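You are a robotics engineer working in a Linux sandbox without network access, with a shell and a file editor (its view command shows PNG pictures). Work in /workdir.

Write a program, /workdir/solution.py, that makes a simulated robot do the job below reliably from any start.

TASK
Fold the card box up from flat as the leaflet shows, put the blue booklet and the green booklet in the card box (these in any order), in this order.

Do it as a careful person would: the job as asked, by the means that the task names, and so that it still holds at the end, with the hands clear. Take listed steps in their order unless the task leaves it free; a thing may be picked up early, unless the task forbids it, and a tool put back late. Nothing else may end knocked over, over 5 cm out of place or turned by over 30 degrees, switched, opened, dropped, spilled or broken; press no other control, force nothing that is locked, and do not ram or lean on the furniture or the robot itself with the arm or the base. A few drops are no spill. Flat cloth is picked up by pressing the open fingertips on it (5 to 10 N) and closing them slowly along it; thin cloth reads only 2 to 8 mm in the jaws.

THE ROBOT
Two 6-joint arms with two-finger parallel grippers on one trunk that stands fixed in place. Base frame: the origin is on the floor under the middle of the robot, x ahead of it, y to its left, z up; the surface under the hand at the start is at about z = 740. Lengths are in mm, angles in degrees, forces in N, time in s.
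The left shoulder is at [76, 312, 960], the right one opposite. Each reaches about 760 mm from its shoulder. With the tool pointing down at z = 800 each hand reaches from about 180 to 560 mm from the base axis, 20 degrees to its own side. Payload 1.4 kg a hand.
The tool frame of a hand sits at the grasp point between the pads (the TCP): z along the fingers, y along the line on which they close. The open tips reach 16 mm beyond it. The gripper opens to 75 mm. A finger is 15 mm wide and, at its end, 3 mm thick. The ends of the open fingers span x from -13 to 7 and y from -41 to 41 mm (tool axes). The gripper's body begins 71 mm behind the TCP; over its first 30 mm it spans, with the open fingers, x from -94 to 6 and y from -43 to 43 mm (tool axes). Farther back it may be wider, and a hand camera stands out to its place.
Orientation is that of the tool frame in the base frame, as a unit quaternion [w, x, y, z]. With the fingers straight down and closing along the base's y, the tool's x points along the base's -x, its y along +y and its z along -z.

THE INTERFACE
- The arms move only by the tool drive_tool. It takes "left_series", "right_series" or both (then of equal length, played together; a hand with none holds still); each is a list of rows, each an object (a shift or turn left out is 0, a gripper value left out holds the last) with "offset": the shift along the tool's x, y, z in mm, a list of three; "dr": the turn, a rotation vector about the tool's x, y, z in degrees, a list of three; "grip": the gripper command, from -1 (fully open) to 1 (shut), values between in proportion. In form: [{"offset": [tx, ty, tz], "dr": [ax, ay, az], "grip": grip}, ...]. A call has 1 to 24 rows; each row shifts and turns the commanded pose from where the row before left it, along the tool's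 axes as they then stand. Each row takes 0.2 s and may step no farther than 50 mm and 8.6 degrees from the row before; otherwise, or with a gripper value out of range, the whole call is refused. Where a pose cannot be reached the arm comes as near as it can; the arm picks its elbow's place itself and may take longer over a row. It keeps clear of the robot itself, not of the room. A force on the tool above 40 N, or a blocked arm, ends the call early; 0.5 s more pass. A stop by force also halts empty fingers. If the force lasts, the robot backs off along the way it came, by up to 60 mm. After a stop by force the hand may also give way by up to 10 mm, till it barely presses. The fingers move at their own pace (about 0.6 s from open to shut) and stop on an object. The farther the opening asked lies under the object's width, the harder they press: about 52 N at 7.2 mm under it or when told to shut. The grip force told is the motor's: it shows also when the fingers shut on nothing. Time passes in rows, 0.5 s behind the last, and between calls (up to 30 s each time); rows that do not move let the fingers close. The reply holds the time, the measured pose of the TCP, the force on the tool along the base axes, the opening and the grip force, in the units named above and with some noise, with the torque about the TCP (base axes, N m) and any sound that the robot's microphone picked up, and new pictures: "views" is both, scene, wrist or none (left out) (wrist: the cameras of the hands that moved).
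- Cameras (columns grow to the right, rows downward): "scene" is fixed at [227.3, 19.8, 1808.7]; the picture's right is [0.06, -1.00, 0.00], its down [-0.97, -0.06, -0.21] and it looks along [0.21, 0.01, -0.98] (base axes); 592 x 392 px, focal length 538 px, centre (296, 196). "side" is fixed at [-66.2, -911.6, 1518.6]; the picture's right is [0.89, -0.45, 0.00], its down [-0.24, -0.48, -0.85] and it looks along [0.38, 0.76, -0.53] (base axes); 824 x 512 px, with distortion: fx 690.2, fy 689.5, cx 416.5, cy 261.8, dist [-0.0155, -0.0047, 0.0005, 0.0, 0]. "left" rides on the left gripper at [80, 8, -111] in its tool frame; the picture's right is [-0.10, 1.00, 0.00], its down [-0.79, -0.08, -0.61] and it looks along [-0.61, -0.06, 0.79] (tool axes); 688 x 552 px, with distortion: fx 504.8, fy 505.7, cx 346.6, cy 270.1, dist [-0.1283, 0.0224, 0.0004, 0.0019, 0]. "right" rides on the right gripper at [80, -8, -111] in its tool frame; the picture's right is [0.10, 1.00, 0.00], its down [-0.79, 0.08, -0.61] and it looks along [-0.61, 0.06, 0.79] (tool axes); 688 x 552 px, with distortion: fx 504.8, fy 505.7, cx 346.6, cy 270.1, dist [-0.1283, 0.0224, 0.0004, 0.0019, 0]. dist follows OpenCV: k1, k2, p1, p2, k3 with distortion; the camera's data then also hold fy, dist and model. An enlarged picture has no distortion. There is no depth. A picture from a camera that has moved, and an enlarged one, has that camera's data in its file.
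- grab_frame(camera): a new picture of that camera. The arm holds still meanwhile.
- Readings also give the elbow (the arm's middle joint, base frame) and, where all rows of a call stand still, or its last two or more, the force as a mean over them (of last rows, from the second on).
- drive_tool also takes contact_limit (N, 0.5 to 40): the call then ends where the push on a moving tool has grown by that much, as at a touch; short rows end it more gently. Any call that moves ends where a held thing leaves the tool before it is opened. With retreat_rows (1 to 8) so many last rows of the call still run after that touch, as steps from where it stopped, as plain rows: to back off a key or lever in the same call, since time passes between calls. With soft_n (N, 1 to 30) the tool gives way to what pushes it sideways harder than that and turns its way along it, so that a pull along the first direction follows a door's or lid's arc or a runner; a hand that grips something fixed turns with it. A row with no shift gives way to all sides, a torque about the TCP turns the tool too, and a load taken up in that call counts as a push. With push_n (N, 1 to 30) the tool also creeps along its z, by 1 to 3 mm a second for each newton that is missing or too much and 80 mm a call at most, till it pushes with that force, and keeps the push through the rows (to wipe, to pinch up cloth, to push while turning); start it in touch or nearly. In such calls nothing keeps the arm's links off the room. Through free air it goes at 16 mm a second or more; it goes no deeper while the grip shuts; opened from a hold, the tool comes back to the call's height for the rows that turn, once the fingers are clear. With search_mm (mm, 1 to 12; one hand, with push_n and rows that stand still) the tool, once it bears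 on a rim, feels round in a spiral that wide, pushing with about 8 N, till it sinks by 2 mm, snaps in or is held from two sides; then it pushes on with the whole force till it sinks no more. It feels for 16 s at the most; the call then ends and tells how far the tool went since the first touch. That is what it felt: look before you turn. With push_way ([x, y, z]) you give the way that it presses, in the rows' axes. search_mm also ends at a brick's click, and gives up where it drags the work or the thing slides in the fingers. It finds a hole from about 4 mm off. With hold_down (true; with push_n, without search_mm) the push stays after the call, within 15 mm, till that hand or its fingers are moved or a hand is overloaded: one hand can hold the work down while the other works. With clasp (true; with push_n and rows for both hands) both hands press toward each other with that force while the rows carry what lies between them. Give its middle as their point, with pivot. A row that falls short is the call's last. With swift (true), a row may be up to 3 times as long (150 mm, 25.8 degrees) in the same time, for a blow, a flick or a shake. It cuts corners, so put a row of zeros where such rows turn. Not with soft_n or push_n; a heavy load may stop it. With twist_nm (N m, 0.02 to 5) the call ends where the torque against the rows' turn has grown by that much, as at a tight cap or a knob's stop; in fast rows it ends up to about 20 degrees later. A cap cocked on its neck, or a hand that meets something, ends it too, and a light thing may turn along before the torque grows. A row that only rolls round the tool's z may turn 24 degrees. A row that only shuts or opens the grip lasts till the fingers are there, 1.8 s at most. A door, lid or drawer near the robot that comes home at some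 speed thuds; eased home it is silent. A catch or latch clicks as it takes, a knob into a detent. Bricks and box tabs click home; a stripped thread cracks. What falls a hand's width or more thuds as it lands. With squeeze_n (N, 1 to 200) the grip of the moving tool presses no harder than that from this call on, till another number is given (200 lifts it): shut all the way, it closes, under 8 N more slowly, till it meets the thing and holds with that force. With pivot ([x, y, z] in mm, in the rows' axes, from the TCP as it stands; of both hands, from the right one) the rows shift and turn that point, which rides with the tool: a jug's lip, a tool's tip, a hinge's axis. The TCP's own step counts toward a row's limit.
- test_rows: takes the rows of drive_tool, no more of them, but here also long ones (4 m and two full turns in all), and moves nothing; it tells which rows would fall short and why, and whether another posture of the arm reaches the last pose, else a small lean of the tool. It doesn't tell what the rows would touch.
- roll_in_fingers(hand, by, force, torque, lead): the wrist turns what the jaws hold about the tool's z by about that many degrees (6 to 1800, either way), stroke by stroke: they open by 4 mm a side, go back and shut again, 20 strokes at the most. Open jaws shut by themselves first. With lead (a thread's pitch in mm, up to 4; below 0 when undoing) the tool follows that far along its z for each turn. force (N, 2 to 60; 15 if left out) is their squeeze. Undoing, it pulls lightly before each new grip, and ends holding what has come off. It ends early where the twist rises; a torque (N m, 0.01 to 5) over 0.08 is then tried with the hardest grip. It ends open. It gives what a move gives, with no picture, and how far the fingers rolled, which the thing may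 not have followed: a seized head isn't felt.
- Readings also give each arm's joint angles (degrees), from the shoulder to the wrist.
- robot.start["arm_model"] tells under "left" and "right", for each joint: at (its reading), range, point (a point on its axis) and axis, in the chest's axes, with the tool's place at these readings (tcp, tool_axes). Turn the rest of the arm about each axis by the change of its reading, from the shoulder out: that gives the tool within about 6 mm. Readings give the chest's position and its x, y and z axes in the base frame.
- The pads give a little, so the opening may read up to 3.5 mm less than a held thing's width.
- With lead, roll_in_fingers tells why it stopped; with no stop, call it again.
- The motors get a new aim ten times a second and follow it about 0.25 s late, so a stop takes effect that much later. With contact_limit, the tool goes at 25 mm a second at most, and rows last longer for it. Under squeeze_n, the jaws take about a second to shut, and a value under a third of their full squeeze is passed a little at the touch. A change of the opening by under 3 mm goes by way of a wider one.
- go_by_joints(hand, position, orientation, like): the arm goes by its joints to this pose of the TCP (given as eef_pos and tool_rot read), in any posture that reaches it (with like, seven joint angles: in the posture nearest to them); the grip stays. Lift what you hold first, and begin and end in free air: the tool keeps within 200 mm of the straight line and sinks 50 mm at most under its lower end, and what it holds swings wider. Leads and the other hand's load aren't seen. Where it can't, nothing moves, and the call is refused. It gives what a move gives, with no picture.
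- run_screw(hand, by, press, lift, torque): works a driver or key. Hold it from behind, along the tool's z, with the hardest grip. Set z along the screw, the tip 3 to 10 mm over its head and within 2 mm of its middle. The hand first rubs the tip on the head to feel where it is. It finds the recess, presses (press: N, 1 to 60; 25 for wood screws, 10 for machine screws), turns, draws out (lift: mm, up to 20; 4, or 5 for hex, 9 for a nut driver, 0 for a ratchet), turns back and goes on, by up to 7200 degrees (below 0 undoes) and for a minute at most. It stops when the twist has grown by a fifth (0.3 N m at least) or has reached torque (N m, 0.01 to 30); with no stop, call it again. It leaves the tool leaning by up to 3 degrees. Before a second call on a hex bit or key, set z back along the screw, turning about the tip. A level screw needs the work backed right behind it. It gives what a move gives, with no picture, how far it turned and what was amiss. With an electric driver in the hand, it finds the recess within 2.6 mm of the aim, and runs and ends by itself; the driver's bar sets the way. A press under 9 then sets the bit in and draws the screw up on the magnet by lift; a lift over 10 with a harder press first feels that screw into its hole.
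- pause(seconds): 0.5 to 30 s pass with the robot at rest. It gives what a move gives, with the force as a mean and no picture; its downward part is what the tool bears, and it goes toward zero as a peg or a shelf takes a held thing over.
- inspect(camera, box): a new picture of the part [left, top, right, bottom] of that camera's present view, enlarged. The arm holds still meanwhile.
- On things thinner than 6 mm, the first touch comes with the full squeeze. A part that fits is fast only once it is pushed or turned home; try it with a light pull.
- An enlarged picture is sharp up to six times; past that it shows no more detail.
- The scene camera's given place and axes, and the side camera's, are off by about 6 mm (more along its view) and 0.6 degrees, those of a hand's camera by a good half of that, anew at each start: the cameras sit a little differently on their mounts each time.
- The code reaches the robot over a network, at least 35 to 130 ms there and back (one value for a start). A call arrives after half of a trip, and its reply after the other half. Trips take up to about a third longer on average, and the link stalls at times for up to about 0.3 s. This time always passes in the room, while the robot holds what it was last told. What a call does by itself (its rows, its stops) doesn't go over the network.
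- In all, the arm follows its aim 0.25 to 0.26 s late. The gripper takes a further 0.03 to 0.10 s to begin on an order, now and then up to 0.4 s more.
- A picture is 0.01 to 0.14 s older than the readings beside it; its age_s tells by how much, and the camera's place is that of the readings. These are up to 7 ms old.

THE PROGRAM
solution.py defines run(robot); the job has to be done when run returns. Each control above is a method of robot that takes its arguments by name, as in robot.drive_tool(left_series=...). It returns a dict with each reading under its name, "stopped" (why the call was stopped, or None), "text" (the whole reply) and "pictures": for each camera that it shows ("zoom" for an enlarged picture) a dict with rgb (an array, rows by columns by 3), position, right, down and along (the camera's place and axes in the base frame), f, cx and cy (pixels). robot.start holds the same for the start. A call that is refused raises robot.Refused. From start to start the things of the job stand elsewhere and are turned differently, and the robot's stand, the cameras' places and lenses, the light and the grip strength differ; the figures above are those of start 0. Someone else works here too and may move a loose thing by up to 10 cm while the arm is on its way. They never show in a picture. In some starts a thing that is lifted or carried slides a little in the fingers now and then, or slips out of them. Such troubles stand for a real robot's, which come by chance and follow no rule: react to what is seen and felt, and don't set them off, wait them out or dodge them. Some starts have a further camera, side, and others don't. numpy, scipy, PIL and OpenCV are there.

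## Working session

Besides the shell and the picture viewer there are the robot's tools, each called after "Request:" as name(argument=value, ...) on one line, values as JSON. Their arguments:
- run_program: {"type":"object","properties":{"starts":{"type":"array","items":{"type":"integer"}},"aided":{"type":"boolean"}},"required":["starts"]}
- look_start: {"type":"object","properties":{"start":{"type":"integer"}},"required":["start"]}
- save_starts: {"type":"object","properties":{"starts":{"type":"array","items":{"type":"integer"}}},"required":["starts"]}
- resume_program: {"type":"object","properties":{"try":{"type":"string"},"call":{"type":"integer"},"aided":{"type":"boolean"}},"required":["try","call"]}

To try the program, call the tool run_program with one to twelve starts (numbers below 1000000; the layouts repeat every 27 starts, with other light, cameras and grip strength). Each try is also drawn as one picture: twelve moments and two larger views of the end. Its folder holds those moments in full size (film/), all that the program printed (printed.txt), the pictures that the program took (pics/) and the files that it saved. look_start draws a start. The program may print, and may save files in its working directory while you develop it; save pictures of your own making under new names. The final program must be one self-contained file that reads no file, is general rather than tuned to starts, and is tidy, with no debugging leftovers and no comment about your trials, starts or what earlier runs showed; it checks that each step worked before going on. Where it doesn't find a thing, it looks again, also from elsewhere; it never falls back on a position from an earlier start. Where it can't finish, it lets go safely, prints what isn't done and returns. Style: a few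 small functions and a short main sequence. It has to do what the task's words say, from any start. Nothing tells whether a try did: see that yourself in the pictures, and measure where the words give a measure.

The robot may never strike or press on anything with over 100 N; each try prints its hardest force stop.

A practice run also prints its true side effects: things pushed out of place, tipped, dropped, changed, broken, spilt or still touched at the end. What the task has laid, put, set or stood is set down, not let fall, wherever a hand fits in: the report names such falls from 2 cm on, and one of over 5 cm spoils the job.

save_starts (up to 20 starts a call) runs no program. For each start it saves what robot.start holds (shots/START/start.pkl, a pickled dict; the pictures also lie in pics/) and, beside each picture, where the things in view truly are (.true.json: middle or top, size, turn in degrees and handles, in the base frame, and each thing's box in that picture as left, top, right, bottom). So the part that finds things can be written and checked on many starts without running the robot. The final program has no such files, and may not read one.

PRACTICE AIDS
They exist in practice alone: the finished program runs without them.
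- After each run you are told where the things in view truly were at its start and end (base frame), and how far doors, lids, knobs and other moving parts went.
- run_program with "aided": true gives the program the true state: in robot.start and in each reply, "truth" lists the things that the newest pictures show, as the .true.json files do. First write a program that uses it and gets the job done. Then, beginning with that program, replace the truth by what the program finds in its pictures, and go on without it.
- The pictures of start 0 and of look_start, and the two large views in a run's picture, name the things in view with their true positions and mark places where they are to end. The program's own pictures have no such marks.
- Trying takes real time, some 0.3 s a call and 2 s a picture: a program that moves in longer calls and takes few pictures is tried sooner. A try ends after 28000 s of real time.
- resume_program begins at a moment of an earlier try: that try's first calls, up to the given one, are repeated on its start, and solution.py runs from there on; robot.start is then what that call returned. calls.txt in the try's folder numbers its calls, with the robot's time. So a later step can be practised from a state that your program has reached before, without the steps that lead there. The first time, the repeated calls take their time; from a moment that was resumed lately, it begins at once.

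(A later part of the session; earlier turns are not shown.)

Request:
run_program(starts=[1006,2026,3022,4021,5020])

```text
start 1006: the program ran to its end; ended at 399 s after 258 calls; force stops 0; side effects: none; picture: runs/075_start1006/film.png
truly, at the start (base frame, mm): card box middle [312.0, 24.0, 753.0], turned -91.0 degrees; blue booklet middle [364.0, 361.0, 763.0], turned -62.0 degrees; card box inside top [316.0, 24.0, 755.0], turned -91.0 degrees; green booklet middle [286.0, -313.0, 763.0], turned 176.0 degrees; card box right front ear middle [227.0, -92.0, 753.0], turned to 0.0 degrees (shut 90.0, open 0.0); card box left front ear middle [229.0, 141.0, 753.0], turned to 0.0 degrees (shut 90.0, open 0.0); card box right outer wall middle [311.0, -94.0, 753.0], turned to 0.0 degrees (shut 90.0, open 0.0); card box right wall top middle [311.0, -121.0, 753.0], turned to 0.0 degrees (shut 90.0, open 0.0); card box right inner wall middle [311.0, -148.0, 753.0], turned to 0.0 degrees (shut 90.0, open 0.0); card box left outer wall middle [313.0, 141.0, 753.0], turned to 0.0 degrees (shut 90.0, open 0.0); card box left wall top middle [314.0, 169.0, 753.0], turned to 0.0 degrees (shut 90.0, open 0.0); card box front wall middle [227.0, 25.0, 753.0], turned to 0.0 degrees (shut 90.0, open 0.0); card box left inner wall middle [314.0, 195.0, 753.0], turned to 0.0 degrees (shut 90.0, open 0.0); blue work board middle [302.0, 24.0, 746.0], turned -91.0 degrees; card box right back ear middle [395.0, -94.0, 753.0], turned to 0.0 degrees (shut 90.0, open 0.0); card box left back ear middle [398.0, 140.0, 753.0], turned to 0.0 degrees (shut 90.0, open 0.0)
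truly, at the end (base frame, mm): card box middle [383.0, 25.0, 753.0], turned -90.0 degrees; blue booklet middle [387.0, 62.0, 766.0], turned -90.0 degrees; card box inside top [387.0, 25.0, 755.0], turned -90.0 degrees; green booklet middle [384.0, -11.0, 766.0], turned 89.0 degrees; blue paste cloth middle [482.0, -620.0, 767.0], its own corners [[543.0, -620.0, 755.0], [502.0, -696.0, 746.0], [551.0, -654.0, 746.0], [442.0, -529.0, 741.0]], 20% lying open; rag tray middle [587.0, -632.0, 747.0], turned -90.0 degrees; card box left wall top middle [384.0, 115.0, 802.0], turned to 80.9 degrees (shut 90.0, open 0.0); card box left outer wall middle [384.0, 118.0, 778.0], turned to 89.5 degrees (shut 90.0, open 0.0); card box left inner wall middle [384.0, 111.0, 779.0], turned to 98.2 degrees (shut 90.0, open 0.0); card box left back ear middle [419.0, 115.0, 777.0], turned to 89.5 degrees (shut 90.0, open 0.0)
truly, parts that move: card box right front ear turns from 90 (shut) to 0 (open) degrees: 0 at the start, 0 to 158.6 on the way, 89.5 at the end; card box left front ear turns from 90 (shut) to 0 (open) degrees: 0 at the start, 0 to 156.7 on the way, 89.5 at the end; card box right outer wall turns from 90 (shut) to 0 (open) degrees: 0 at the start, 0 to 90.6 on the way, 89.5 at the end; card box right wall top turns from 90 (shut) to 0 (open) degrees: 0 at the start, 0 to 100 on the way, 81 at the end; card box right inner wall turns from 90 (shut) to 0 (open) degrees: 0 at the start, 0 to 110.9 on the way, 98 at the end; card box left outer wall turns from 90 (shut) to 0 (open) degrees: 0 at the start, 0 to 90.6 on the way, 89.5 at the end; card box left wall top turns from 90 (shut) to 0 (open) degrees: 0 at the start, -0.1 to 99.4 on the way, 80.9 at the end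; card box front wall turns from 90 (shut) to 0 (open) degrees: 0 at the start, 0 to 95.2 on the way, 89.4 at the end

start 2026: the program ran to its end; ended at 424 s after 270 calls; force stops 0; side effects: none; picture: runs/075_start2026/film.png
truly, at the start (base frame, mm): card box middle [516.0, 90.0, 753.0], turned -90.0 degrees; blue booklet middle [591.0, 368.0, 763.0], turned -37.0 degrees; card box inside top [520.0, 90.0, 755.0], turned -90.0 degrees; green booklet middle [542.0, -211.0, 763.0], turned 53.0 degrees; card box left front ear middle [432.0, 206.0, 753.0], turned to 0.0 degrees (shut 90.0, open 0.0); card box left inner wall middle [516.0, 261.0, 753.0], turned to 0.0 degrees (shut 90.0, open 0.0); card box left wall top middle [516.0, 234.0, 753.0], turned to 0.0 degrees (shut 90.0, open 0.0)
truly, at the end (base frame, mm): card box middle [436.0, 76.0, 753.0], turned -88.0 degrees; blue booklet middle [435.0, 113.0, 766.0], turned -89.0 degrees; card box inside top [440.0, 77.0, 755.0], turned -88.0 degrees; green booklet middle [435.0, 38.0, 766.0], turned 91.0 degrees; card box left front ear middle [398.0, 165.0, 777.0], turned to 89.5 degrees (shut 90.0, open 0.0); card box left wall top middle [433.0, 167.0, 802.0], turned to 80.7 degrees (shut 90.0, open 0.0); card box left outer wall middle [432.0, 170.0, 778.0], turned to 89.5 degrees (shut 90.0, open 0.0); card box left inner wall middle [433.0, 163.0, 779.0], turned to 98.3 degrees (shut 90.0, open 0.0); card box left back ear middle [467.0, 168.0, 777.0], turned to 89.5 degrees (shut 90.0, open 0.0); blue paste cloth middle [682.0, -570.0, 767.0], its own corners [[743.0, -570.0, 755.0], [702.0, -646.0, 746.0], [751.0, -604.0, 746.0], [642.0, -479.0, 741.0]],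 20% lying open; card box front wall middle [374.0, 74.0, 778.0], turned to 89.3 degrees (shut 90.0, open 0.0)
truly, parts that move: card box left front ear turns from 90 (shut) to 0 (open) degrees: 0 at the start, 0 to 158.5 on the way, 89.5 at the end; card box left inner wall turns from 90 (shut) to 0 (open) degrees: 0 at the start, 0 to 110.5 on the way, 98.3 at the end; card box left wall top turns from 90 (shut) to 0 (open) degrees: 0 at the start, 0 to 100 on the way, 80.7 at the end; card box left outer wall turns from 90 (shut) to 0 (open) degrees: 0 at the start, 0 to 90.6 on the way, 89.5 at the end; card box right front ear turns from 90 (shut) to 0 (open) degrees: 0 at the start, 0 to 157.6 on the way, 89.5 at the end; card box right wall top turns from 90 (shut) to 0 (open) degrees: 0 at the start, 0 to 99.8 on the way, 80.9 at the end; card box right inner wall turns from 90 (shut) to 0 (open) degrees: 0 at the start, 0 to 99.8 on the way, 98.2 at the end; card box right outer wall turns from 90 (shut) to 0 (open) degrees: 0 at the start, 0 to 90.6 on the way, 89.5 at the end
Trying to put the blue booklet in: the blue booklet is not where it was

start 3022: the program ran to its end; ended at 391 s after 248 calls; force stops 0; side effects: none; picture: runs/075_start3022/film.png
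truly, at the start (base frame, mm): card box middle [370.0, -12.0, 753.0], turned -90.0 degrees; blue booklet middle [329.0, 244.0, 763.0], turned 21.0 degrees; card box inside top [374.0, -12.0, 755.0], turned -90.0 degrees; green booklet middle [317.0, -314.0, 763.0], turned -141.0 degrees; card box right front ear middle [286.0, -130.0, 753.0], turned to 0.0 degrees (shut 90.0, open 0.0); card box left front ear middle [285.0, 104.0, 753.0], turned to 0.0 degrees (shut 90.0, open 0.0); card box left outer wall middle [369.0, 105.0, 753.0], turned to 0.0 degrees (shut 90.0, open 0.0); card box left wall top middle [369.0, 132.0, 753.0], turned to 0.0 degrees (shut 90.0, open 0.0); card box left inner wall middle [369.0, 159.0, 753.0], turned to 0.0 degrees (shut 90.0, open 0.0); card box right wall top middle [370.0, -157.0, 753.0], turned to 0.0 degrees (shut 90.0, open 0.0); card box right outer wall middle [370.0, -130.0, 753.0], turned to 0.0 degrees (shut 90.0, open 0.0); card box right inner wall middle [370.0, -184.0, 753.0], turned to 0.0 degrees (shut 90.0, open 0.0); card box front wall middle [284.0, -13.0, 753.0], turned to 0.0 degrees (shut 90.0, open 0.0); card box left back ear middle [453.0, 105.0, 753.0], turned to 0.0 degrees (shut 90.0, open 0.0); blue work board middle [360.0, -12.0, 746.0], turned -90.0 degrees; card box right back ear middle [454.0, -129.0, 753.0], turned to 0.0 degrees (shut 90.0, open 0.0)
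truly, at the end (base frame, mm): card box middle [403.0, -11.0, 753.0], turned -90.0 degrees; blue booklet middle [406.0, 27.0, 766.0], turned 90.0 degrees; card box inside top [407.0, -11.0, 755.0], turned -90.0 degrees; green booklet middle [408.0, -48.0, 766.0], turned -90.0 degrees; blue paste cloth middle [532.0, -620.0, 767.0], its own corners [[593.0, -620.0, 755.0], [552.0, -696.0, 746.0], [601.0, -654.0, 746.0], [492.0, -529.0, 741.0]], 20% lying open; card box right front ear middle [368.0, -101.0, 777.0], turned to 89.5 degrees (shut 90.0, open 0.0); card box right wall top middle [403.0, -101.0, 802.0], turned to 80.8 degrees (shut 90.0, open 0.0); card box right outer wall middle [403.0, -104.0, 778.0], turned to 89.5 degrees (shut 90.0, open 0.0); card box right inner wall middle [403.0, -97.0, 779.0], turned to 98.2 degrees (shut 90.0, open 0.0)
truly, parts that move: card box right front ear turns from 90 (shut) to 0 (open) degrees: 0 at the start, 0 to 157.8 on the way, 89.5 at the end; card box left front ear turns from 90 (shut) to 0 (open) degrees: 0 at the start, 0 to 158.2 on the way, 89.5 at the end; card box left outer wall turns from 90 (shut) to 0 (open) degrees: 0 at the start, 0 to 90.6 on the way, 89.5 at the end; card box left wall top turns from 90 (shut) to 0 (open) degrees: 0 at the start, 0 to 99.4 on the way, 79.8 at the end; card box left inner wall turns from 90 (shut) to 0 (open) degrees: 0 at the start, 0 to 111.4 on the way, 99.2 at the end; card box right wall top turns from 90 (shut) to 0 (open) degrees: 0 at the start, 0 to 99.8 on the way, 80.8 at the end; card box right outer wall turns from 90 (shut) to 0 (open) degrees: 0 at the start, 0 to 90.6 on the way, 89.5 at the end; card box right inner wall turns from 90 (shut)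 to 0 (open) degrees: 0 at the start, 0 to 105.1 on the way, 98.2 at the end

start 4021: the program ran to its end; ended at 390 s after 250 calls; force stops 0; side effects: none; picture: runs/075_start4021/film.png
truly, at the start (base frame, mm): card box middle [370.0, -12.0, 753.0], turned -90.0 degrees; blue booklet middle [329.0, 244.0, 763.0], turned 21.0 degrees; card box inside top [374.0, -12.0, 755.0], turned -90.0 degrees; green booklet middle [317.0, -314.0, 763.0], turned -141.0 degrees; card box right front ear middle [286.0, -130.0, 753.0], turned to 0.0 degrees (shut 90.0, open 0.0); card box left front ear middle [285.0, 104.0, 753.0], turned to 0.0 degrees (shut 90.0, open 0.0); card box left wall top middle [369.0, 132.0, 753.0], turned to 0.0 degrees (shut 90.0, open 0.0); card box left inner wall middle [369.0, 159.0, 753.0], turned to 0.0 degrees (shut 90.0, open 0.0); card box left outer wall middle [369.0, 105.0, 753.0], turned to 0.0 degrees (shut 90.0, open 0.0); card box right wall top middle [370.0, -157.0, 753.0], turned to 0.0 degrees (shut 90.0, open 0.0); card box right outer wall middle [370.0, -130.0, 753.0], turned to 0.0 degrees (shut 90.0, open 0.0); card box right inner wall middle [370.0, -184.0, 753.0], turned to 0.0 degrees (shut 90.0, open 0.0); card box front wall middle [284.0, -13.0, 753.0], turned to 0.0 degrees (shut 90.0, open 0.0); card box left back ear middle [453.0, 105.0, 753.0], turned to 0.0 degrees (shut 90.0, open 0.0); card box right back ear middle [454.0, -129.0, 753.0], turned to 0.0 degrees (shut 90.0, open 0.0); blue work board middle [360.0, -12.0, 746.0], turned -90.0 degrees
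truly, at the end (base frame, mm): card box middle [414.0, -17.0, 753.0], turned -89.0 degrees; blue booklet middle [414.0, 17.0, 766.0], turned 91.0 degrees; card box inside top [418.0, -17.0, 755.0], turned -89.0 degrees; green booklet middle [416.0, -54.0, 766.0], turned -89.0 degrees; blue paste cloth middle [532.0, -620.0, 767.0], its own corners [[593.0, -620.0, 755.0], [552.0, -696.0, 746.0], [601.0, -654.0, 746.0], [492.0, -529.0, 741.0]], 20% lying open; card box right front ear middle [380.0, -108.0, 777.0], turned to 89.5 degrees (shut 90.0, open 0.0); card box right wall top middle [415.0, -108.0, 802.0], turned to 82.9 degrees (shut 90.0, open 0.0); card box right outer wall middle [415.0, -111.0, 778.0], turned to 89.4 degrees (shut 90.0, open 0.0); rag tray middle [637.0, -632.0, 747.0], turned -90.0 degrees; card box right inner wall middle [415.0, -104.0, 779.0], turned to 96.2 degrees (shut 90.0, open 0.0)
truly, parts that move: card box right front ear turns from 90 (shut) to 0 (open) degrees: 0 at the start, 0 to 157.6 on the way, 89.5 at the end; card box left front ear turns from 90 (shut) to 0 (open) degrees: 0 at the start, 0 to 157 on the way, 89.5 at the end; card box left wall top turns from 90 (shut) to 0 (open) degrees: 0 at the start, 0 to 99.7 on the way, 82.8 at the end; card box left inner wall turns from 90 (shut) to 0 (open) degrees: 0 at the start, 0 to 108.8 on the way, 96.2 at the end; card box left outer wall turns from 90 (shut) to 0 (open) degrees: 0 at the start, 0 to 90.6 on the way, 89.4 at the end; card box right wall top turns from 90 (shut) to 0 (open) degrees: 0 at the start, 0 to 99.8 on the way, 82.9 at the end; card box right outer wall turns from 90 (shut) to 0 (open) degrees: 0 at the start, 0 to 90.6 on the way, 89.4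 at the end; card box right inner wall turns from 90 (shut) to 0 (open) degrees: 0 at the start, 0 to 109.5 on the way, 96.2 at the end

start 5020: the program ran to its end; ended at 435 s after 271 calls; force stops 0; side effects: none; picture: runs/075_start5020/film.png
truly, at the start (base frame, mm): card box middle [370.0, -12.0, 753.0], turned -90.0 degrees; blue booklet middle [329.0, 244.0, 763.0], turned 21.0 degrees; card box inside top [374.0, -12.0, 755.0], turned -90.0 degrees; green booklet middle [317.0, -314.0, 763.0], turned -141.0 degrees; card box left front ear middle [285.0, 104.0, 753.0], turned to 0.0 degrees (shut 90.0, open 0.0); card box right inner wall middle [370.0, -184.0, 753.0], turned to 0.0 degrees (shut 90.0, open 0.0); card box right wall top middle [370.0, -157.0, 753.0], turned to 0.0 degrees (shut 90.0, open 0.0); card box left wall top middle [369.0, 132.0, 753.0], turned to 0.0 degrees (shut 90.0, open 0.0); card box left outer wall middle [369.0, 105.0, 753.0], turned to 0.0 degrees (shut 90.0, open 0.0); card box left inner wall middle [369.0, 159.0, 753.0], turned to 0.0 degrees (shut 90.0, open 0.0); card box right outer wall middle [370.0, -130.0, 753.0], turned to 0.0 degrees (shut 90.0, open 0.0); card box right front ear middle [286.0, -130.0, 753.0], turned to 0.0 degrees (shut 90.0, open 0.0); card box right back ear middle [454.0, -129.0, 753.0], turned to 0.0 degrees (shut 90.0, open 0.0); card box left back ear middle [453.0, 105.0, 753.0], turned to 0.0 degrees (shut 90.0, open 0.0); card box front wall middle [284.0, -13.0, 753.0], turned to 0.0 degrees (shut 90.0, open 0.0); blue work board middle [360.0, -12.0, 746.0], turned -90.0 degrees
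truly, at the end (base frame, mm): card box middle [403.0, -20.0, 753.0], turned -90.0 degrees; blue booklet middle [405.0, 19.0, 766.0], turned 90.0 degrees; card box inside top [407.0, -20.0, 755.0], turned -90.0 degrees; green booklet middle [407.0, -56.0, 766.0], turned -89.0 degrees; blue paste cloth middle [532.0, -620.0, 767.0], its own corners [[593.0, -620.0, 755.0], [552.0, -696.0, 746.0], [601.0, -654.0, 746.0], [492.0, -529.0, 741.0]], 20% lying open; card box right front ear middle [368.0, -110.0, 777.0], turned to 89.5 degrees (shut 90.0, open 0.0); card box right wall top middle [403.0, -110.0, 802.0], turned to 81.4 degrees (shut 90.0, open 0.0); card box right outer wall middle [403.0, -113.0, 778.0], turned to 89.5 degrees (shut 90.0, open 0.0); card box right inner wall middle [403.0, -106.0, 779.0], turned to 97.7 degrees (shut 90.0, open 0.0)
truly, parts that move: card box left front ear turns from 90 (shut) to 0 (open) degrees: 0 at the start, 0 to 155.5 on the way, 89.5 at the end; card box right inner wall turns from 90 (shut) to 0 (open) degrees: 0 at the start, 0 to 110.2 on the way, 97.7 at the end; card box right wall top turns from 90 (shut) to 0 (open) degrees: 0 at the start, 0 to 99.8 on the way, 81.4 at the end; card box left wall top turns from 90 (shut) to 0 (open) degrees: 0 at the start, 0 to 99.5 on the way, 81.3 at the end; card box left outer wall turns from 90 (shut) to 0 (open) degrees: 0 at the start, 0 to 90.6 on the way, 89.4 at the end; card box left inner wall turns from 90 (shut) to 0 (open) degrees: 0 at the start, 0 to 110.1 on the way, 97.7 at the end; card box right outer wall turns from 90 (shut) to 0 (open) degrees: 0 at the start, 0 to 90.6 on the way, 89.5 at the end; card box right front ear turns from 90 (shut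) to 0 (open) degrees: 0 at the start, 0 to 158.1 on the way, 89.5 at the end
Trying to put the blue booklet in: the booklet is not in the jaws
```

```bash
cd /workdir && ls && ls runs | tail -20 && wc solution.py && diff solution.py old/v75/solution.py && echo same; ls runs/075_start2026 runs/075_start2026/pics | head -100; cat runs/075_start2026/printed.txt; cat runs/075_start5020/printed.txt
```

```text
__pycache__
dev.py
dry.py
ed.py
fit0.py
geo.py
idk.py
kin.py
last.sh
lg.sh
lib0.py
mk.sh
off.py
old
p1.py
p2.py
p3.py
p4.py
pics
rect.py
res.py
runs
sheet.py
shots
solution.py
st.py
start0
state.py
t1.py
t10.py
t11.py
t12.py
t13.py
t14.py
t15.py
t16.py
t17.py
t2.py
t3.py
t4.py
t5.py
t6.py
t7.py
t8.py
t9.py
view
068_start9
069_start110
069_start123
069_start124
069_start126
069_start127
070_start126
071_start126
072_start126
073_start126
074_start128
074_start129
074_start130
074_start131
074_start134
075_start1006
075_start2026
075_start3022
075_start4021
075_start5020
 1120  6546 51332 solution.py
runs/075_start2026:
calls.txt
film
film.png
pics
printed.txt
solution.py

runs/075_start2026/pics:
000_left.json
000_left.png
000_right.json
000_right.png
000_scene.json
000_scene.png
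000_side.json
000_side.png
003_scene.json
003_scene.png
006_right.json
006_right.png
010_right.json
010_right.png
014_right.json
014_right.png
018_right.json
018_right.png
021_right.json
021_right.png
029_scene.json
029_scene.png
032_left.json
032_left.png
036_left.json
036_left.png
040_left.json
040_left.png
044_left.json
044_left.png
047_left.json
047_left.png
054_scene.json
054_scene.png
058_left.json
058_left.png
070_left.json
070_left.png
082_right.json
082_right.png
102_left.json
102_left.png
128_left.json
128_left.png
133_left.json
133_left.png
150_left.json
150_left.png
188_left.json
188_left.png
196_right.json
196_right.png
212_right.json
212_right.png
248_scene.json
248_scene.png
249_scene.json
249_scene.png
253_left.json
253_left.png
256_left.json
256_left.png
260_scene.json
260_scene.png
261_scene.json
261_scene.png
262_scene.json
262_scene.png
266_left.json
266_left.png
269_left.json
269_left.png
283_scene.json
283_scene.png
284_scene.json
284_scene.png
285_scene.json
285_scene.png
286_scene.json
286_scene.png
290_right.json
290_right.png
293_right.json
293_right.png
307_scene.json
307_scene.png
308_scene.json
308_scene.png
Trying to put the blue booklet in: the blue booklet is not where it was
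Trying to put the blue booklet in: the booklet is not in the jawsdiff: old/v75/solution.py: No such file or directory
```

```bash
cd /workdir && cat solution.py
```

```text
"""Fold the card tray up from flat, then lay the blue and the green booklet in it.

Lengths are in mm, angles in degrees, forces in N. Places on the box are given in its own frame:
the origin lies on the work board under the middle of the base, x points to the back wall and y to
the left end. Moves are written for the left hand; for the right one they are mirrored in y.
"""
import re
from collections import namedtuple
from contextlib import suppress

import cv2
import numpy as np
from scipy.ndimage import map_coordinates
from scipy.optimize import least_squares
from scipy.spatial.transform import Rotation

SIDE = {'left': 1, 'right': -1}
WALL = {'front': -1, 'back': 1}
BOARD_Z = 752.0                      # top of the work board
BOARD_END = 140.0                    # its far edge, from the x at which the blank lay at first ('home')
MID = 1.4                            # half the card's thickness
WALL_X, WALL_HEIGHT = 61.5, 48.2     # hinge and height of the long walls
EAR_Y, END_Y = 90.0, 93.2            # hinges of the ears and of the end walls
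TABS = 2                             # of each end flap; each clicks as it goes into its slot
BOOKLET = np.array([86.0, 56.0, 22.0])
TIP = np.array([5.0, 0.0, 16.0])     # end of the shut fingers, in tool axes


class Failed(Exception):
    """A step did not work."""


def turn(*vector):
    """The rotation matrix of a rotation vector."""
    return cv2.Rodrigues(np.radians(np.array(vector, float)))[0]


def rotvec(matrix):
    return np.degrees(cv2.Rodrigues(matrix)[0].ravel())


def cos_sin(angle):
    return np.cos(np.radians(angle)), np.sin(np.radians(angle))


def read_pose(reply, hand):
    w, x, y, z = reply[hand + '_tool_rot']
    return np.array(reply[hand + '_eef_pos']), Rotation.from_quat([x, y, z, w]).as_matrix()


class Arm:
    """Kinematics of one arm, with the errors of its readings and the give of its joints."""

    STIFFNESS = np.array([80, 80, 80, 10, 10, 10.0])  # N m / rad
    MOST_GIVE = 11.5                                  # a joint that lags much more counts as blocked
    ERROR_SPREAD = np.array([2, 2, 2, 3, 3, 3, 12, 12, 0.3, 3, 3, 7, 0.4, 0.4, 0.4])

    def __init__(self, start, hand):
        model, chest = start['arm_model'][hand], np.array(start['chest position'])
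        used = [i for i, axis in enumerate(model['axis']) if any(axis)]
        self.axes = [np.array(model['axis'][i]) / np.linalg.norm(model['axis'][i]) for i in used]
        self.points = np.array(model['point'])[used] + chest
        self.at = np.array(model['at'])[used]
        self.limits = np.array(model['range'])[used].T + [[1.5], [-1.5]]
        self.limits[0, 2] = 35  # the elbow stays bent
        self.tcp = np.array(model['tcp']) + chest
        self.tool = Rotation.from_matrix(np.array(model['tool_axes']).T).as_matrix()
        self.error = np.zeros(15)  # joint offsets, shift of the base, shift and turn of the camera

    def forward(self, joints, tip=(0, 0, 0)):
        """Place of a point of the tool, the tool's axes and that point's Jacobian."""
        rot, shift, axes, points = np.eye(3), np.zeros(3), [], []
        for axis, point, angle in zip(self.axes, self.points, joints - self.at):
            axes.append(rot @ axis)
            points.append(rot @ point + shift)
            step = turn(*axis * angle)
            shift, rot = rot @ (point - step @ point) + shift, rot @ step
        place = rot @ (self.tcp + self.tool @ tip) + shift
        return place, rot @ self.tool, np.c_[np.cross(axes, place - points) / 1e3, axes].T

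    def inverse(self, place, rot, tip=(0, 0, 0), slack=0):
        """Joints for a pose. At a joint's limit (moved by slack) the place counts, not the turn."""
        joints, weight = np.array([25, 40, 95, 40, 80, 0.0]), np.array([1, 1, 1, 0.04, 0.04, 0.04])
        low, high = self.limits + slack
        for _ in range(40):
            now, axes, jacobian = self.forward(joints, tip)
            miss = np.r_[(place - now) / 1e3, np.radians(rotvec(rot @ axes.T))] * weight
            free = np.ones(6)
            for _ in range(2):
                a = jacobian * weight[:, None] * free
                step = np.degrees(np.linalg.solve(a.T @ a + 1e-5 * np.eye(6), a.T @ miss))
                free = free * ~((joints <= low) & (step < 0) | (joints >= high) & (step > 0))
            if abs(step).max() < 0.005:
                break
            joints = np.clip(joints + step / max(1, abs(step).max() / 20), low, high)
        return joints

    def joints_of(self, pose):
        return self.inverse(*pose, slack=np.array([[-18], [10]]))

    def true_pose(self, joints, error=None):
        error = self.error if error is None else error
        place, rot, _ = self.forward(joints + error[:6])
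        return place + error[6:9], rot

    def command(self, place, rot, tip, force):
        """The pose to ask for, so that the tip truly comes to the place and pushes with the force."""
        offset = self.error[:6]
        for _ in range(2):
            joints = self.inverse(place - self.error[6:9], rot, tip, offset)
            give = np.degrees(self.forward(joints, tip)[2][:3].T @ force / self.STIFFNESS)
            offset = self.error[:6] - give / max(1, abs(give).max() / self.MOST_GIVE)
        return self.forward(np.clip(joints - offset, *self.limits))[:2]


# ---------------------------------------------------------------------------------- the box's shape

def panel_outlines():
    """The outline of each panel of the flat blank, with the hinges that carry it, outermost first."""
    def mirrored(half):
        return half + [(-x, y) for x, y in half[::-1]]

    panels = [(mirrored([(WALL_X, -END_Y), (WALL_X, END_Y)]), [])]
    for wall, sx in WALL.items():
        long_hinge = (wall, 0, sx * WALL_X)
        edge = sx * (WALL_X + WALL_HEIGHT)
        panels.append(([(sx * WALL_X, -EAR_Y), (edge, -EAR_Y), (edge, EAR_Y), (sx * WALL_X, EAR_Y)], [long_hinge]))
        for end, sy in SIDE.items():
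            ear = np.array([(63.5, 90), (107.2, 90), (105.5, 122), (92, 147), (69.3, 147), (63.5, 141)])
            panels.append((ear * [sx, sy], [(f'{end} {wall} ear', 1, sy * EAR_Y), long_hinge]))
    for end, sy in SIDE.items():
        hinges = []
        for name, half in (('outer', [(63, END_Y), (63, 141.2)]), ('top', [(59, 141.2), (59, 148.1)]),
                           ('inner', [(59, 148.1), (56, 194), (45, 194), (43, 197.3), (23, 197.3), (21, 194)])):
            hinges = [(f'{end} {name}', 1, sy * half[0][1])] + hinges
            panels.append((np.array(mirrored(half)) * [1, sy], hinges))
    return [(np.array(outline, float), hinges) for outline, hinges in panels]


PANELS = panel_outlines()


def bend(points, axis, at, angle):
    """Turn points upwards about the crease that lies at this coordinate of the flat blank."""
    c, s = cos_sin(angle * np.sign(at))
    along, up, out = points[:, axis] - at, points[:, 2] - MID, points.copy()
    out[:, axis], out[:, 2] = at + along * c - up * s, MID + along * s + up * c
    return out


def box_frame(box):
    return np.array([box['x'], box['y'], BOARD_Z + box.get('z', 0)]), turn(0, 0, box['yaw'])


def folded(box, panel, points):
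    """Where points of a flat panel are in the room. A box is a dict of its place and hinge angles."""
    for name, axis, at in PANELS[panel][1]:
        points = bend(points, axis, at, box.get(name, 0))
    if 'tilt' in box and ('back', 0, WALL_X) not in PANELS[panel][1]:  # all but the back wall is tipped up
        points = bend(points, 0, WALL_X, -box['tilt'])
    origin, axes = box_frame(box)
    return points @ axes.T + origin


def edge_samples(outline):
    """Points about 4 mm apart on both faces of a panel's edge, each followed by one a step further."""
    samples = []
    for a, b in zip(outline, np.roll(outline, -1, 0)):
        length = np.linalg.norm(b - a)
        for s in np.linspace(2, length - 2, int(length / 4.5)):
            samples += [[*(a + (b - a) * t / length), z] for z in (0, 2 * MID) for t in (s, s + 1)]
    return np.array(samples)


SAMPLES = [edge_samples(outline) for outline, _ in PANELS]


# ------------------------------------------------------------------------------------------ seeing

class View:
    """A picture with its camera. A hand's camera is placed by its arm's errors."""

    def __init__(self, picture, arm=None, pose=None):
        self.picture, self.arm = picture, arm
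        self.place = np.array(picture['position'], float)
        self.axes = np.array([picture['right'], picture['down'], picture['along']]).T
        if arm:
            self.joints = arm.joints_of(pose)
            self.mount = pose[1].T @ (self.place - pose[0]), pose[1].T @ self.axes
            self.set_error(arm.error)
        self.rgb = cv2.GaussianBlur(picture['rgb'].astype(np.float32), (0, 0), 1.0)
        self.light = self.rgb.sum(2) + 10
        self.warmth = self.rgb[..., 0] - self.rgb[..., 2]
        self.tint = self.warmth / self.light
        self.card = (self.tint > 0.08) & (self.light > 130)
        self.board = (self.tint < 0.03) & (self.light > 70)

    def set_error(self, error):
        place, rot = self.arm.true_pose(self.joints, error)
        self.axes = rot @ self.mount[1] @ turn(*error[12:])
        self.place = place + rot @ self.mount[0] + self.axes @ error[9:12]

    def project(self, points):
        p, q = self.picture, (points - self.place) @ self.axes
        x, y = np.moveaxis(q[..., :2] / np.maximum(q[..., 2:], 1), -1, 0)
        k1, k2, p1, p2, k3 = p.get('dist', np.zeros(5))
        r = np.minimum(x * x + y * y, 1.5)
        gain = 1 + k1 * r + k2 * r ** 2 + k3 * r ** 3
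        x, y = x * gain + 2 * p1 * x * y + p2 * (r + 2 * x * x), y * gain + p1 * (r + 2 * y * y) + 2 * p2 * x * y
        return np.stack([p['f'] * x + p['cx'], p.get('fy', p['f']) * y + p['cy']], -1)

    def on_level(self, pixels, z):
        """The points at this height that these pixels show."""
        p = self.picture
        lens = np.array([[p['f'], 0, p['cx']], [0, p.get('fy', p['f']), p['cy']], [0, 0, 1]])
        flat = cv2.undistortPoints(pixels.astype(float), lens, np.array(p.get('dist', np.zeros(5)), float))[:, 0]
        rays = np.c_[flat, np.ones(len(flat))] @ self.axes.T
        return self.place + rays * (z - self.place[2]) / np.minimum(rays[:, 2:], -1e-3)

    def pixels_per_mm(self, box):
        return self.picture['f'] / np.linalg.norm(self.place - box_frame(box)[0])


def sample(image, pixels, order=1):
    return map_coordinates(image.astype(np.float32), [pixels[..., 1], pixels[..., 0]], order=order)


def with_normals(pixels):
    """Projected edge samples, without their followers but with unit vectors across the edge."""
    normal = (pixels[1::2] - pixels[::2])[:, ::-1] * [1, -1]
    return pixels[::2], normal / (np.linalg.norm(normal, axis=1)[:, None] + 1e-9)


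class Silhouette:
    """The points of the box that lie on its outline in a view, and the edges that they match."""

    def __init__(self, view, box, margin=0):
        self.view = view
        mask = np.zeros([2 * (n + 2 * margin) for n in view.tint.shape], np.uint8)
        for i, (outline, _) in enumerate(PANELS):
            for z in (0, MID, 2 * MID):
                corners = np.c_[outline, np.full(len(outline), z)]
                ring = np.linspace(corners, np.roll(corners, -1, 0), 8, axis=1).reshape(-1, 3)
                pixels = np.clip(view.project(folded(box, i, ring)) + margin, -5000, 5000)
                cv2.fillPoly(mask, [np.round(pixels * 16).astype(np.int32)], 1, shift=3)
        mask = cv2.morphologyEx(mask, cv2.MORPH_CLOSE, np.ones((5, 5), np.uint8))
        self.panel = np.concatenate([np.full(len(flat) // 2, i) for i, flat in enumerate(SAMPLES)])
        self.flat = np.concatenate(SAMPLES)[::2]
        points = np.concatenate([folded(box, i, flat) for i, flat in enumerate(SAMPLES)])
        self.pixel, normal = with_normals(view.project(points))
        covered = [sample(mask, 2 * (self.pixel + margin + normal * d), 0) for d in (-2.5, -1, 1, 2.5)]
        outward = covered[0] + covered[1] - covered[2] - covered[3]
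        self.normal = normal * np.sign(outward)[:, None]
        behind = view.on_level(self.pixel[:, None], BOARD_Z)[:, 0]
        self.keep((abs(outward) == 2) & (behind < box.get('home', np.inf) + BOARD_END - 5))

    def keep(self, chosen):
        for name in ('panel', 'flat', 'pixel', 'normal'):
            setattr(self, name, getattr(self, name)[chosen])

    def points(self, box):
        points = np.zeros((len(self.flat), 3))
        for i in set(self.panel):
            points[self.panel == i] = folded(box, i, self.flat[self.panel == i])
        return points

    def match(self, reach):
        """Move each point to the sharpest step from card to board nearby; drop those without."""
        steps = np.arange(-reach - 3, reach + 3.1, 0.5)
        line = self.pixel[:, None] + self.normal[:, None] * steps[:, None]
        tint, warmth, light = (sample(image, line) for image in (self.view.tint, self.view.warmth, self.view.light))
        inner, outer = slice(0, -12), slice(12, None)
        good = (tint[:, inner] - tint[:, outer] > 0.11) & (tint[:, inner] > 0.06) & (tint[:, outer] < 0.05)
        good &= (light[:, inner] > 110) & (light[:, outer] > 50)
        slope = (warmth[:, 4:-8] - warmth[:, 8:-4]) * good
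        peak = np.clip(slope - 0.7 * slope.max(1, keepdims=True), 0, None)
        peak *= abs(np.arange(slope.shape[1]) - slope.argmax(1)[:, None]) <= 4
        self.pixel = self.pixel + self.normal * (peak @ steps[6:-6] / (peak.sum(1) + 1e-9))[:, None]
        self.keep(slope.max(1) > 3)
        return self

    def misses(self, box):
        return ((self.view.project(self.points(box)) - self.pixel) * self.normal).sum(1)


def slide_box(view, box, reach):
    """Slide the box over the board to where most of its outline lies between card and board."""
    scale = view.pixels_per_mm(box)
    outline = Silhouette(view, box, int(reach * scale))
    outline.keep(slice(None, None, max(1, len(outline.flat) // 200)))
    grid = np.arange(-reach, reach + 1, 4)
    shifts = np.stack(np.meshgrid(grid, grid, 0), -1).reshape(-1, 1, 3)
    pixels, step = view.project(outline.points(box) + shifts), (1 + 3.5 * scale) * outline.normal
    score = (sample(view.card, pixels - step, 0) * sample(view.board, pixels + step, 0)).sum(1)
    x, y, _ = shifts[(score - 0.01 * np.linalg.norm(shifts[:, 0], axis=1)).argmax(), 0]
    return {**box, 'x': box['x'] + x, 'y': box['y'] + y}


def fit_box(view, box, spread, reach):
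    """Fit the box's values named in spread to a view. Also gives the number of points that agree."""
    box = slide_box(view, box, reach)
    names, scale = list(spread), np.array(list(spread.values()), float)
    first, values = np.array([box.get(n, 0) for n in names], float), np.zeros(len(names))
    state = lambda v: {**box, **dict(zip(names, first + v * scale))}
    for width in np.array([10, 7.5, 5, 3, 1]) * max(0.8, view.pixels_per_mm(box)) + 1.5:
< truncated lines 306-759 >
...hift = shift_to_reach(cell, (378, 378), (-85, 62))
    worker.move(at(30, 60, shift / 2), at(15, 65, shift), at(0, 75, shift, force=(0, 0, -2)))
    check_wall(worker)
    cell.box.update(x=cell.box['x'] + shift, front=75, back=BACK_REST)


def steady(holder, angle, force):
    """Hold the front wall at this angle and press the box on the board with it."""
    _, y, z = holder.where()
    reach = np.clip((z - MID) / cos_sin(holder.cell.box['front'])[1], 14, 32)
    holder.put_down = [on_wall(y, angle, reach)]
    holder.move(on_wall(y, angle, reach, force=force))
    holder.cell.box['front'] = angle
    check_wall(holder)


def take_wall(holder, worker):
    """Have the holder take the front wall, unless it has it, and the worker let go."""
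    if worker.put_down:
        withdraw(worker)
    if not holder.put_down:
        look(holder, 'front', guesses=[{}, {'front': 56}, {'front': 85}])
        angle = holder.cell.box['front']
        holder.move(on_wall(GRIP_Y, angle, 80, opening=40), on_wall(GRIP_Y, angle), step=20)
        holder.jaws(25, 12, 0, 0)
        steady(holder, max(angle, 85), (0, 0, -3))


def on_back_wall(x, z, force=(0, 0, 0), y=50):
    return Aim((x, y, z), across(-8, 22), BACK_FINGER, force, 40)


def raise_back_wall(hand):
    """Draw the back wall upright by its edge, with one pad."""
    def pad(angle, depth, push):
        c, s = cos_sin(angle)
        return on_back_wall(WALL_X + 48 * c, 48 * s - depth, (-push, 0, 0.4 * push * c))

    rest = np.clip(hand.cell.box['back'], BACK_REST, 85)
    c, s = cos_sin(rest)
    hand.move(on_back_wall(74 + 48 * c, 75), on_back_wall(74 + 48 * c, 48 * s - 12), step=25)
    hand.move(*[pad(*point) for point in np.linspace((rest, 8, 1.5), (85, 13, 4.5), 5)], step=12)


def press_back_wall(holder, worker):
    """Push the raised back wall over onto the base and press it there, so that it springs back to upright."""
    hinge = WALL_X - holder.where()[0]  # from the holder, which goes along when the box is pushed

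    def tip(angle, radius, push, force=None):
        c, s = cos_sin(angle)
        return on_back_wall(holder.where()[0] + hinge + radius * c, MID + radius * s, force or (-push * s, 0, push * c))

    def polar():
        x, _, z = worker.where(BACK_FINGER) - (holder.where()[0] + hinge, 0, MID)
        return np.degrees(np.arctan2(z, x)) % 360, np.hypot(x, z)

    push, radius, (angle, now) = 4, 33, polar()
    for _ in range(22):
        if angle > 150 or push > (9 if angle > 122 else 12):
            break
        goal = angle + 11
        worker.move(tip(goal, radius, push))
        angle, now = polar()
        push, radius = max(2, push + 0.127 * (goal - angle)), np.clip(radius + (33 - now) / 2, 26, 40)
    for force in (14, 19, 23):
        if 122 < angle < 157:  # folded further, it would lean in and jam its ears
            worker.move(tip(angle + 3, 34, 0, (-4, 0, -force)), step=6)
            angle, _ = polar()
    worker.cell.pause(4)
    worker.move(*[tip(min(back, angle), 33, push) for back, push in ((150, 5), (120, 2), (90, 0))],
                on_back_wall(78, 35), on_back_wall(78, 75), on_back_wall(50, 120, y=150))
    if angle < 143:
        raise Failed('the back wall did not go over')


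def fold_back_wall(holder, worker):
    cell = worker.cell
    take_wall(holder, worker)
    steady(holder, 98, (0, 0, -3))
    cell.pause(2)
    look(worker, 'front', 'back', guesses=[{}, {'back': 62}, {'back': 85}])
    steady(holder, 85, (1, 0, -12))  # the front crease then holds the base down
    raise_back_wall(worker)
    steady(holder, 65, (2, 0, -12))  # out of the worker's way
    press_back_wall(holder, worker)
    upright = {'back': 89, 'left back ear': -20, 'right back ear': -20}
    look(worker, 'front', 'back', guesses=[upright, {'back': 62}, {'back': BACK_REST}])
    if cell.box['back'] < 76:
        raise Failed('the back wall does not stay up')
    cell.box.update(upright)


# ---------------------------------------------------------------------------------------- the ends

def fold_ear(hand, wall, rest):
    """Sweep an ear round with one finger, then pinch it against its wall, so that it rests square."""
    sx, rot = WALL[wall], across(0, 32)

    def sweep(angle, z=20):
        (c, s), push = cos_sin(angle), np.interp(angle, (-30, 0, 45, 135), (0, 3.5, 3.5, 0))
        place = sx * (65 - 40 * s + 9 * c), EAR_Y + 40 * c + 9 * s, z
        return Aim(place, rot, (-2, sx * -28, 16), (-sx * push * c, -push * s, 0), 56)

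    def astride(x, z, opening):
        return Aim((sx * x, 62, z), rot, (-2, 0, 16), opening=opening)

    first = min(rest - 20, -45 if wall == 'back' else -20)
    hand.move(sweep(first, 75), sweep(first), step=25)
    hand.move(*[sweep(angle) for angle in np.linspace(first, 120, 11)[1:]], astride(60, 22, 56), step=12)
    hand.jaws(40, 25, 15, 15)
    hand.cell.pause(1)
    hand.move(*[astride(64 - opening / 2, 22, opening) for opening in (20, 35, 45)],
              astride(39, 30, 45), astride(50, 80, 45))


def fold_ears(hand):
    """Fold in both ears at this hand's end, again where one is not seen to stand square."""
    cell, ears = hand.cell, {wall: f'{hand.name} {wall} ear' for wall in ('back', 'front')}
    for tries_left in (3, 2, 1, 0):
        view = look(hand)
        rests = {wall: min(measure_hinge(view, cell.box, ear, range(-60, 120, 3)), cell.box.get(ear, 0) + 10)
                 for wall, ear in ears.items()}
        if min(rests.values()) > 68:
            return
        for wall, rest in rests.items():
            if rest <= 68 and tries_left:
                fold_ear(hand, wall, rest)
                cell.box[ears[wall]] = 88
    raise Failed(f'the ears of the {hand.name} end do not stay in')


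def on_flap(y, z, lean, opening=0, finger=-1, push=0, press=0):
    """The inner (-1) or the outer (1) finger's tip at the box's end, pushing inwards and pressing down."""
    return Aim((-25, y, z), along(lean), (0, finger * opening / 2, 16), (0, -push, -press), opening)


def flap_angles(end, outer, top, inner):
    return {f'{end} outer': outer, f'{end} top': top, f'{end} inner': inner}


def follow(holder, grip):
    """Note how far the box has been pushed along with the hand that holds it at this y."""
    check_wall(holder)
    holder.cell.box['y'] += SIDE[holder.name] * (holder.where()[1] - grip)


def sweep_flap(holder, worker, grip):
    """Lift the box, get a finger under the end flap and sweep it up and over the ears."""
    worker.jump(on_flap(170, 120, 10))
    worker.move(on_flap(170, 110, 10), on_flap(214, 80, 45), on_flap(216, 36, 45), step=30)
    holder.move(on_wall(grip, 66, lift=60))
    check_wall(holder)
    worker.move(on_flap(210, 30, 45), on_flap(180, 28, 45))
    worker.cell.move({holder: [on_wall(grip, 84), on_wall(grip, 84, force=(0, 0, -6))],
                      worker: [on_flap(176, 28, 45), on_flap(173, 29, 45, push=0.5, press=-1)]})
    steady(holder, 84, (0, 0, -10))
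    follow(holder, grip)
    worker.move(on_flap(165, 43, 45, push=1, press=-1), on_flap(152, 59, 45, push=1, press=-1),
                on_flap(135, 72, 45, push=1.5, press=-0.5))
    worker.cell.box.update(flap_angles(worker.name, 50, 10, 5))
    worker.move(*[on_flap(135, 72, 45, opening, push=1.5) for opening in (25, 50, 50, 50)])
    worker.move(on_flap(115, 81, 45, 50, push=2), on_flap(96, 83, 45, 50, push=2.5))
    steady(holder, 90, (0, -2, -12))
    for aim in on_flap(78, 82, 45, 50, push=2.5, press=1), on_flap(65, 71, 43, 50, push=2, press=3):
        follow(holder, grip)
        worker.move(aim)


def crease_flap(holder, worker, grip):
    """Prop the flap's outer wall with one finger, and fold the rest of it over with the other."""
    for z, opening, press in ((33, 42, 4), (33, 34, 6), (33, 27, 9), (30, 24, 12)):
        follow(holder, grip)
        aim = on_flap(96, z, 45, opening, 1, 3, press)
        worker.move(aim, aim)
        if worker.where(aim.tip)[2] < 15:
            raise Failed('the finger has slid off the flap')
    worker.cell.pause(2)
    follow(holder, grip)


def roll_flap_in(hand):
    """Roll the flap's inner wall down, pinch the two walls together and rock their tabs into the slots."""
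    def astride(y, z, lean, opening=None, press=0):
        return Aim((-25, y, z), along(lean), (0, 0, 0), (0, 0, -press), opening)

    hand.move(on_flap(96, 30, 40, 30, 1, 2, 8), on_flap(96, 30, 30, 40, 1, 2, 5), on_flap(96, 28, 20, 42, 1, 2, 4),
              on_flap(96, 26, 10, 38, 1, 1, 4))
    hand.move(astride(81, 36, 0, 31, 3), astride(83, 26, -2, 26, 5))
    hand.move(astride(87, 26, -2, press=3))
    hand.jaws(*[0] * 8, squeeze=32)
    if not 5.5 < hand.opening() < 18:
        raise Failed('the end wall is not in the jaws')
    for lean in (-8, -14):
        if hand.cell.clicks < TABS:
            hand.move(astride(90, hand.where((0, 0, 0))[2], lean, press=10))
    hand.move(Aim(*hand.pose()))
    hand.jaws(22, 22)
    hand.move(astride(88, 35, 0), astride(88, 100, 0))


def press_ridge(hand, x):
    """Press the top of the end wall with the back of a finger till its tabs have clicked."""
    at = lambda z, press=0: Aim((x, 86, z), along(55), (0, 8, 0), (0, 0, -press), 0)
    hand.jump(at(105))
    hand.move(at(62), step=25)
    for press in (4, 10, 16, 22):
        if hand.cell.clicks < TABS and hand.where((0, 8, 0))[2] > 44:
            hand.move(at(52, press), at(52, press), step=10)
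    hand.move(at(56), at(105), step=20)


def fold_end(holder, worker):
    cell, end = worker.cell, worker.name
    take_wall(holder, worker)
    steady(holder, 89, (0, 0, -8))
    if f'{end} outer' in cell.box:  # the flap has been up before, and hides the ears
        shapes = (50, 10, 5), (75, 15, 5), (55, 55, 10), (90, 80, 100)
        look(worker, f'{end} outer', f'{end} top', guesses=[flap_angles(end, *shape) for shape in shapes])
    else:
        fold_ears(worker)
    grip = holder.where()[1]
    sweep_flap(holder, worker, grip)
    crease_flap(holder, worker, grip)
    roll_flap_in(worker)
    for x in (-10, 25):
        if cell.clicks < TABS:
            follow(holder, grip)
            press_ridge(worker, x)


def close_end(holder, worker):
    """Close the worker's end of the box. It is locked once its tabs have been heard to click."""
    cell = worker.cell
    if cell.clicks < TABS:
        fold_end(holder, worker)
    if cell.clicks < TABS:
        raise Failed('its tabs have not clicked')
    cell.box.update(flap_angles(worker.name, 90, 80, 100))
    cell.clicks = 0


# ------------------------------------------------------------------------------------ the booklets

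def find_booklet(cell, colour):
    for view in search(cell):
        cover = find_cover(view, colour, box_frame(cell.box)[0], 520)
        if cover:
            return cover
    raise Failed(f'the {colour} booklet is not to be seen')


def at_booklet(hand, cover, z, back=0):
    """The jaws astride a booklet's short side, their tips at this height."""
    yaw = (SIDE[hand.name] * (cover[1] - hand.cell.box['yaw'])) % 180 - 90
    place = hand.local(cover[0]) * (1, 1, 0) + turn(0, 0, yaw) @ (-back, 0, z)
    return Aim(place, along(0, yaw), (0, 0, 16))


def check_booklet(hand):
    if not 48 < hand.opening() < 66:
        raise Failed('the booklet is not in the jaws')


def lower(hand, aim, step, slack):
    """Go down to an aim, and make sure that nothing holds the hand up. Gives the height reached."""
    hand.move(aim, step=step)
    height = hand.where(aim.tip)[2]
    if height > aim.place[2] + slack:
        raise Failed('something is in the way')
    return height


def pick_booklet(hand, colour, cover):
    hand.jaws(75)
    hand.jump(at_booklet(hand, cover, 100, 15))
    for _ in range(2):
        cover = find_cover(hand.view(), colour, cover[0], 130)
        if cover is None:
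            raise Failed(f'the {colour} booklet is not where it was')
        hand.move(at_booklet(hand, cover, 64), step=20)
    lower(hand, at_booklet(hand, cover, 35), 15, 9)
    floor = lower(hand, at_booklet(hand, cover, -10), 7, 21)
    hand.move(at_booklet(hand, cover, floor + 4))
    hand.jaws(*[0] * 6, squeeze=35)
    check_booklet(hand)
    hand.put_down = [at_booklet(hand, cover, z) for z in (76, floor + 4)]


def lay_booklet(hand, y):
    """Lift the booklet over the wall and set it down at this place along the box."""
    at = lambda z, back=0: Aim((-back, y, z), along(), (0, 0, 16))
    hand.move(hand.put_down[0], step=20)
    check_booklet(hand)
    hand.move(at(76), step=25)
    check_booklet(hand)
    hand.put_down.insert(0, at(76))
    lower(hand, at(28), 15, 14)
    hand.move(at(5), step=6)
    check_booklet(hand)
    hand.put_down = []
    hand.jaws(*[min(hand.opening() + 8, 75)] * 2)
    hand.move(at(70), at(100, 15), step=20)


def put_in(cell, colour, side):
    """Lay this booklet in the box's half on this side."""
    def lies_in_box():
        x, y, _ = abs(cell.hands[0].local(cover[0]))
        return x < 32 and y < 62

    clear(cell)
    locate(cell)
    cover = find_booklet(cell, colour)
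    if lies_in_box():
        if colour in cell.laid:
            return
        cell.laid.add(colour)  # it has slipped in, and is taken up once more to be set down
    hand = max(cell.hands, key=lambda hand: hand.local(cover[0])[1])
    pick_booklet(hand, colour, cover)
    lay_booklet(hand, 36 * SIDE[side] * SIDE[hand.name])
    cell.laid.add(colour)
    park(hand)
    locate(cell)
    cover = find_booklet(cell, colour)
    if not lies_in_box():
        raise Failed(f'the {colour} booklet does not lie in the box')


# ----------------------------------------------------------------------------------------- the job

def attempt(cell, name, step):
    """Try a step till it works. After a failure the hands let go, and the box is found anew."""
    for number in range(6):
        try:
            if number or 'home' not in cell.box:
                locate(cell)
            step()
            return True
        except Failed as failure:
            print(f'Trying to {name}: {failure}')
            clear(cell)
    return False


def run(robot):
    cell = Cell(robot)
    left, right = cell.hands
    steps = [('calibrate the right arm', lambda: calibrate(right)),
             ('calibrate the left arm', lambda: calibrate(left)),
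             ('fold the front wall', lambda: raise_front(left, right)),
             ('fold the back wall', lambda: fold_back_wall(right, left)),
             ('close the left end', lambda: close_end(right, left)),
             ('close the right end', lambda: close_end(left, right)),
             ('put the blue booklet in', lambda: put_in(cell, 'blue', 'left')),
             ('put the green booklet in', lambda: put_in(cell, 'green', 'right'))]
    for hand in cell.hands:
        with suppress(Failed):
            park(hand)
    while steps and attempt(cell, *steps[0]):
        del steps[0]
    if steps:
        print('Not done:', ', '.join(name for name, _ in steps))
```

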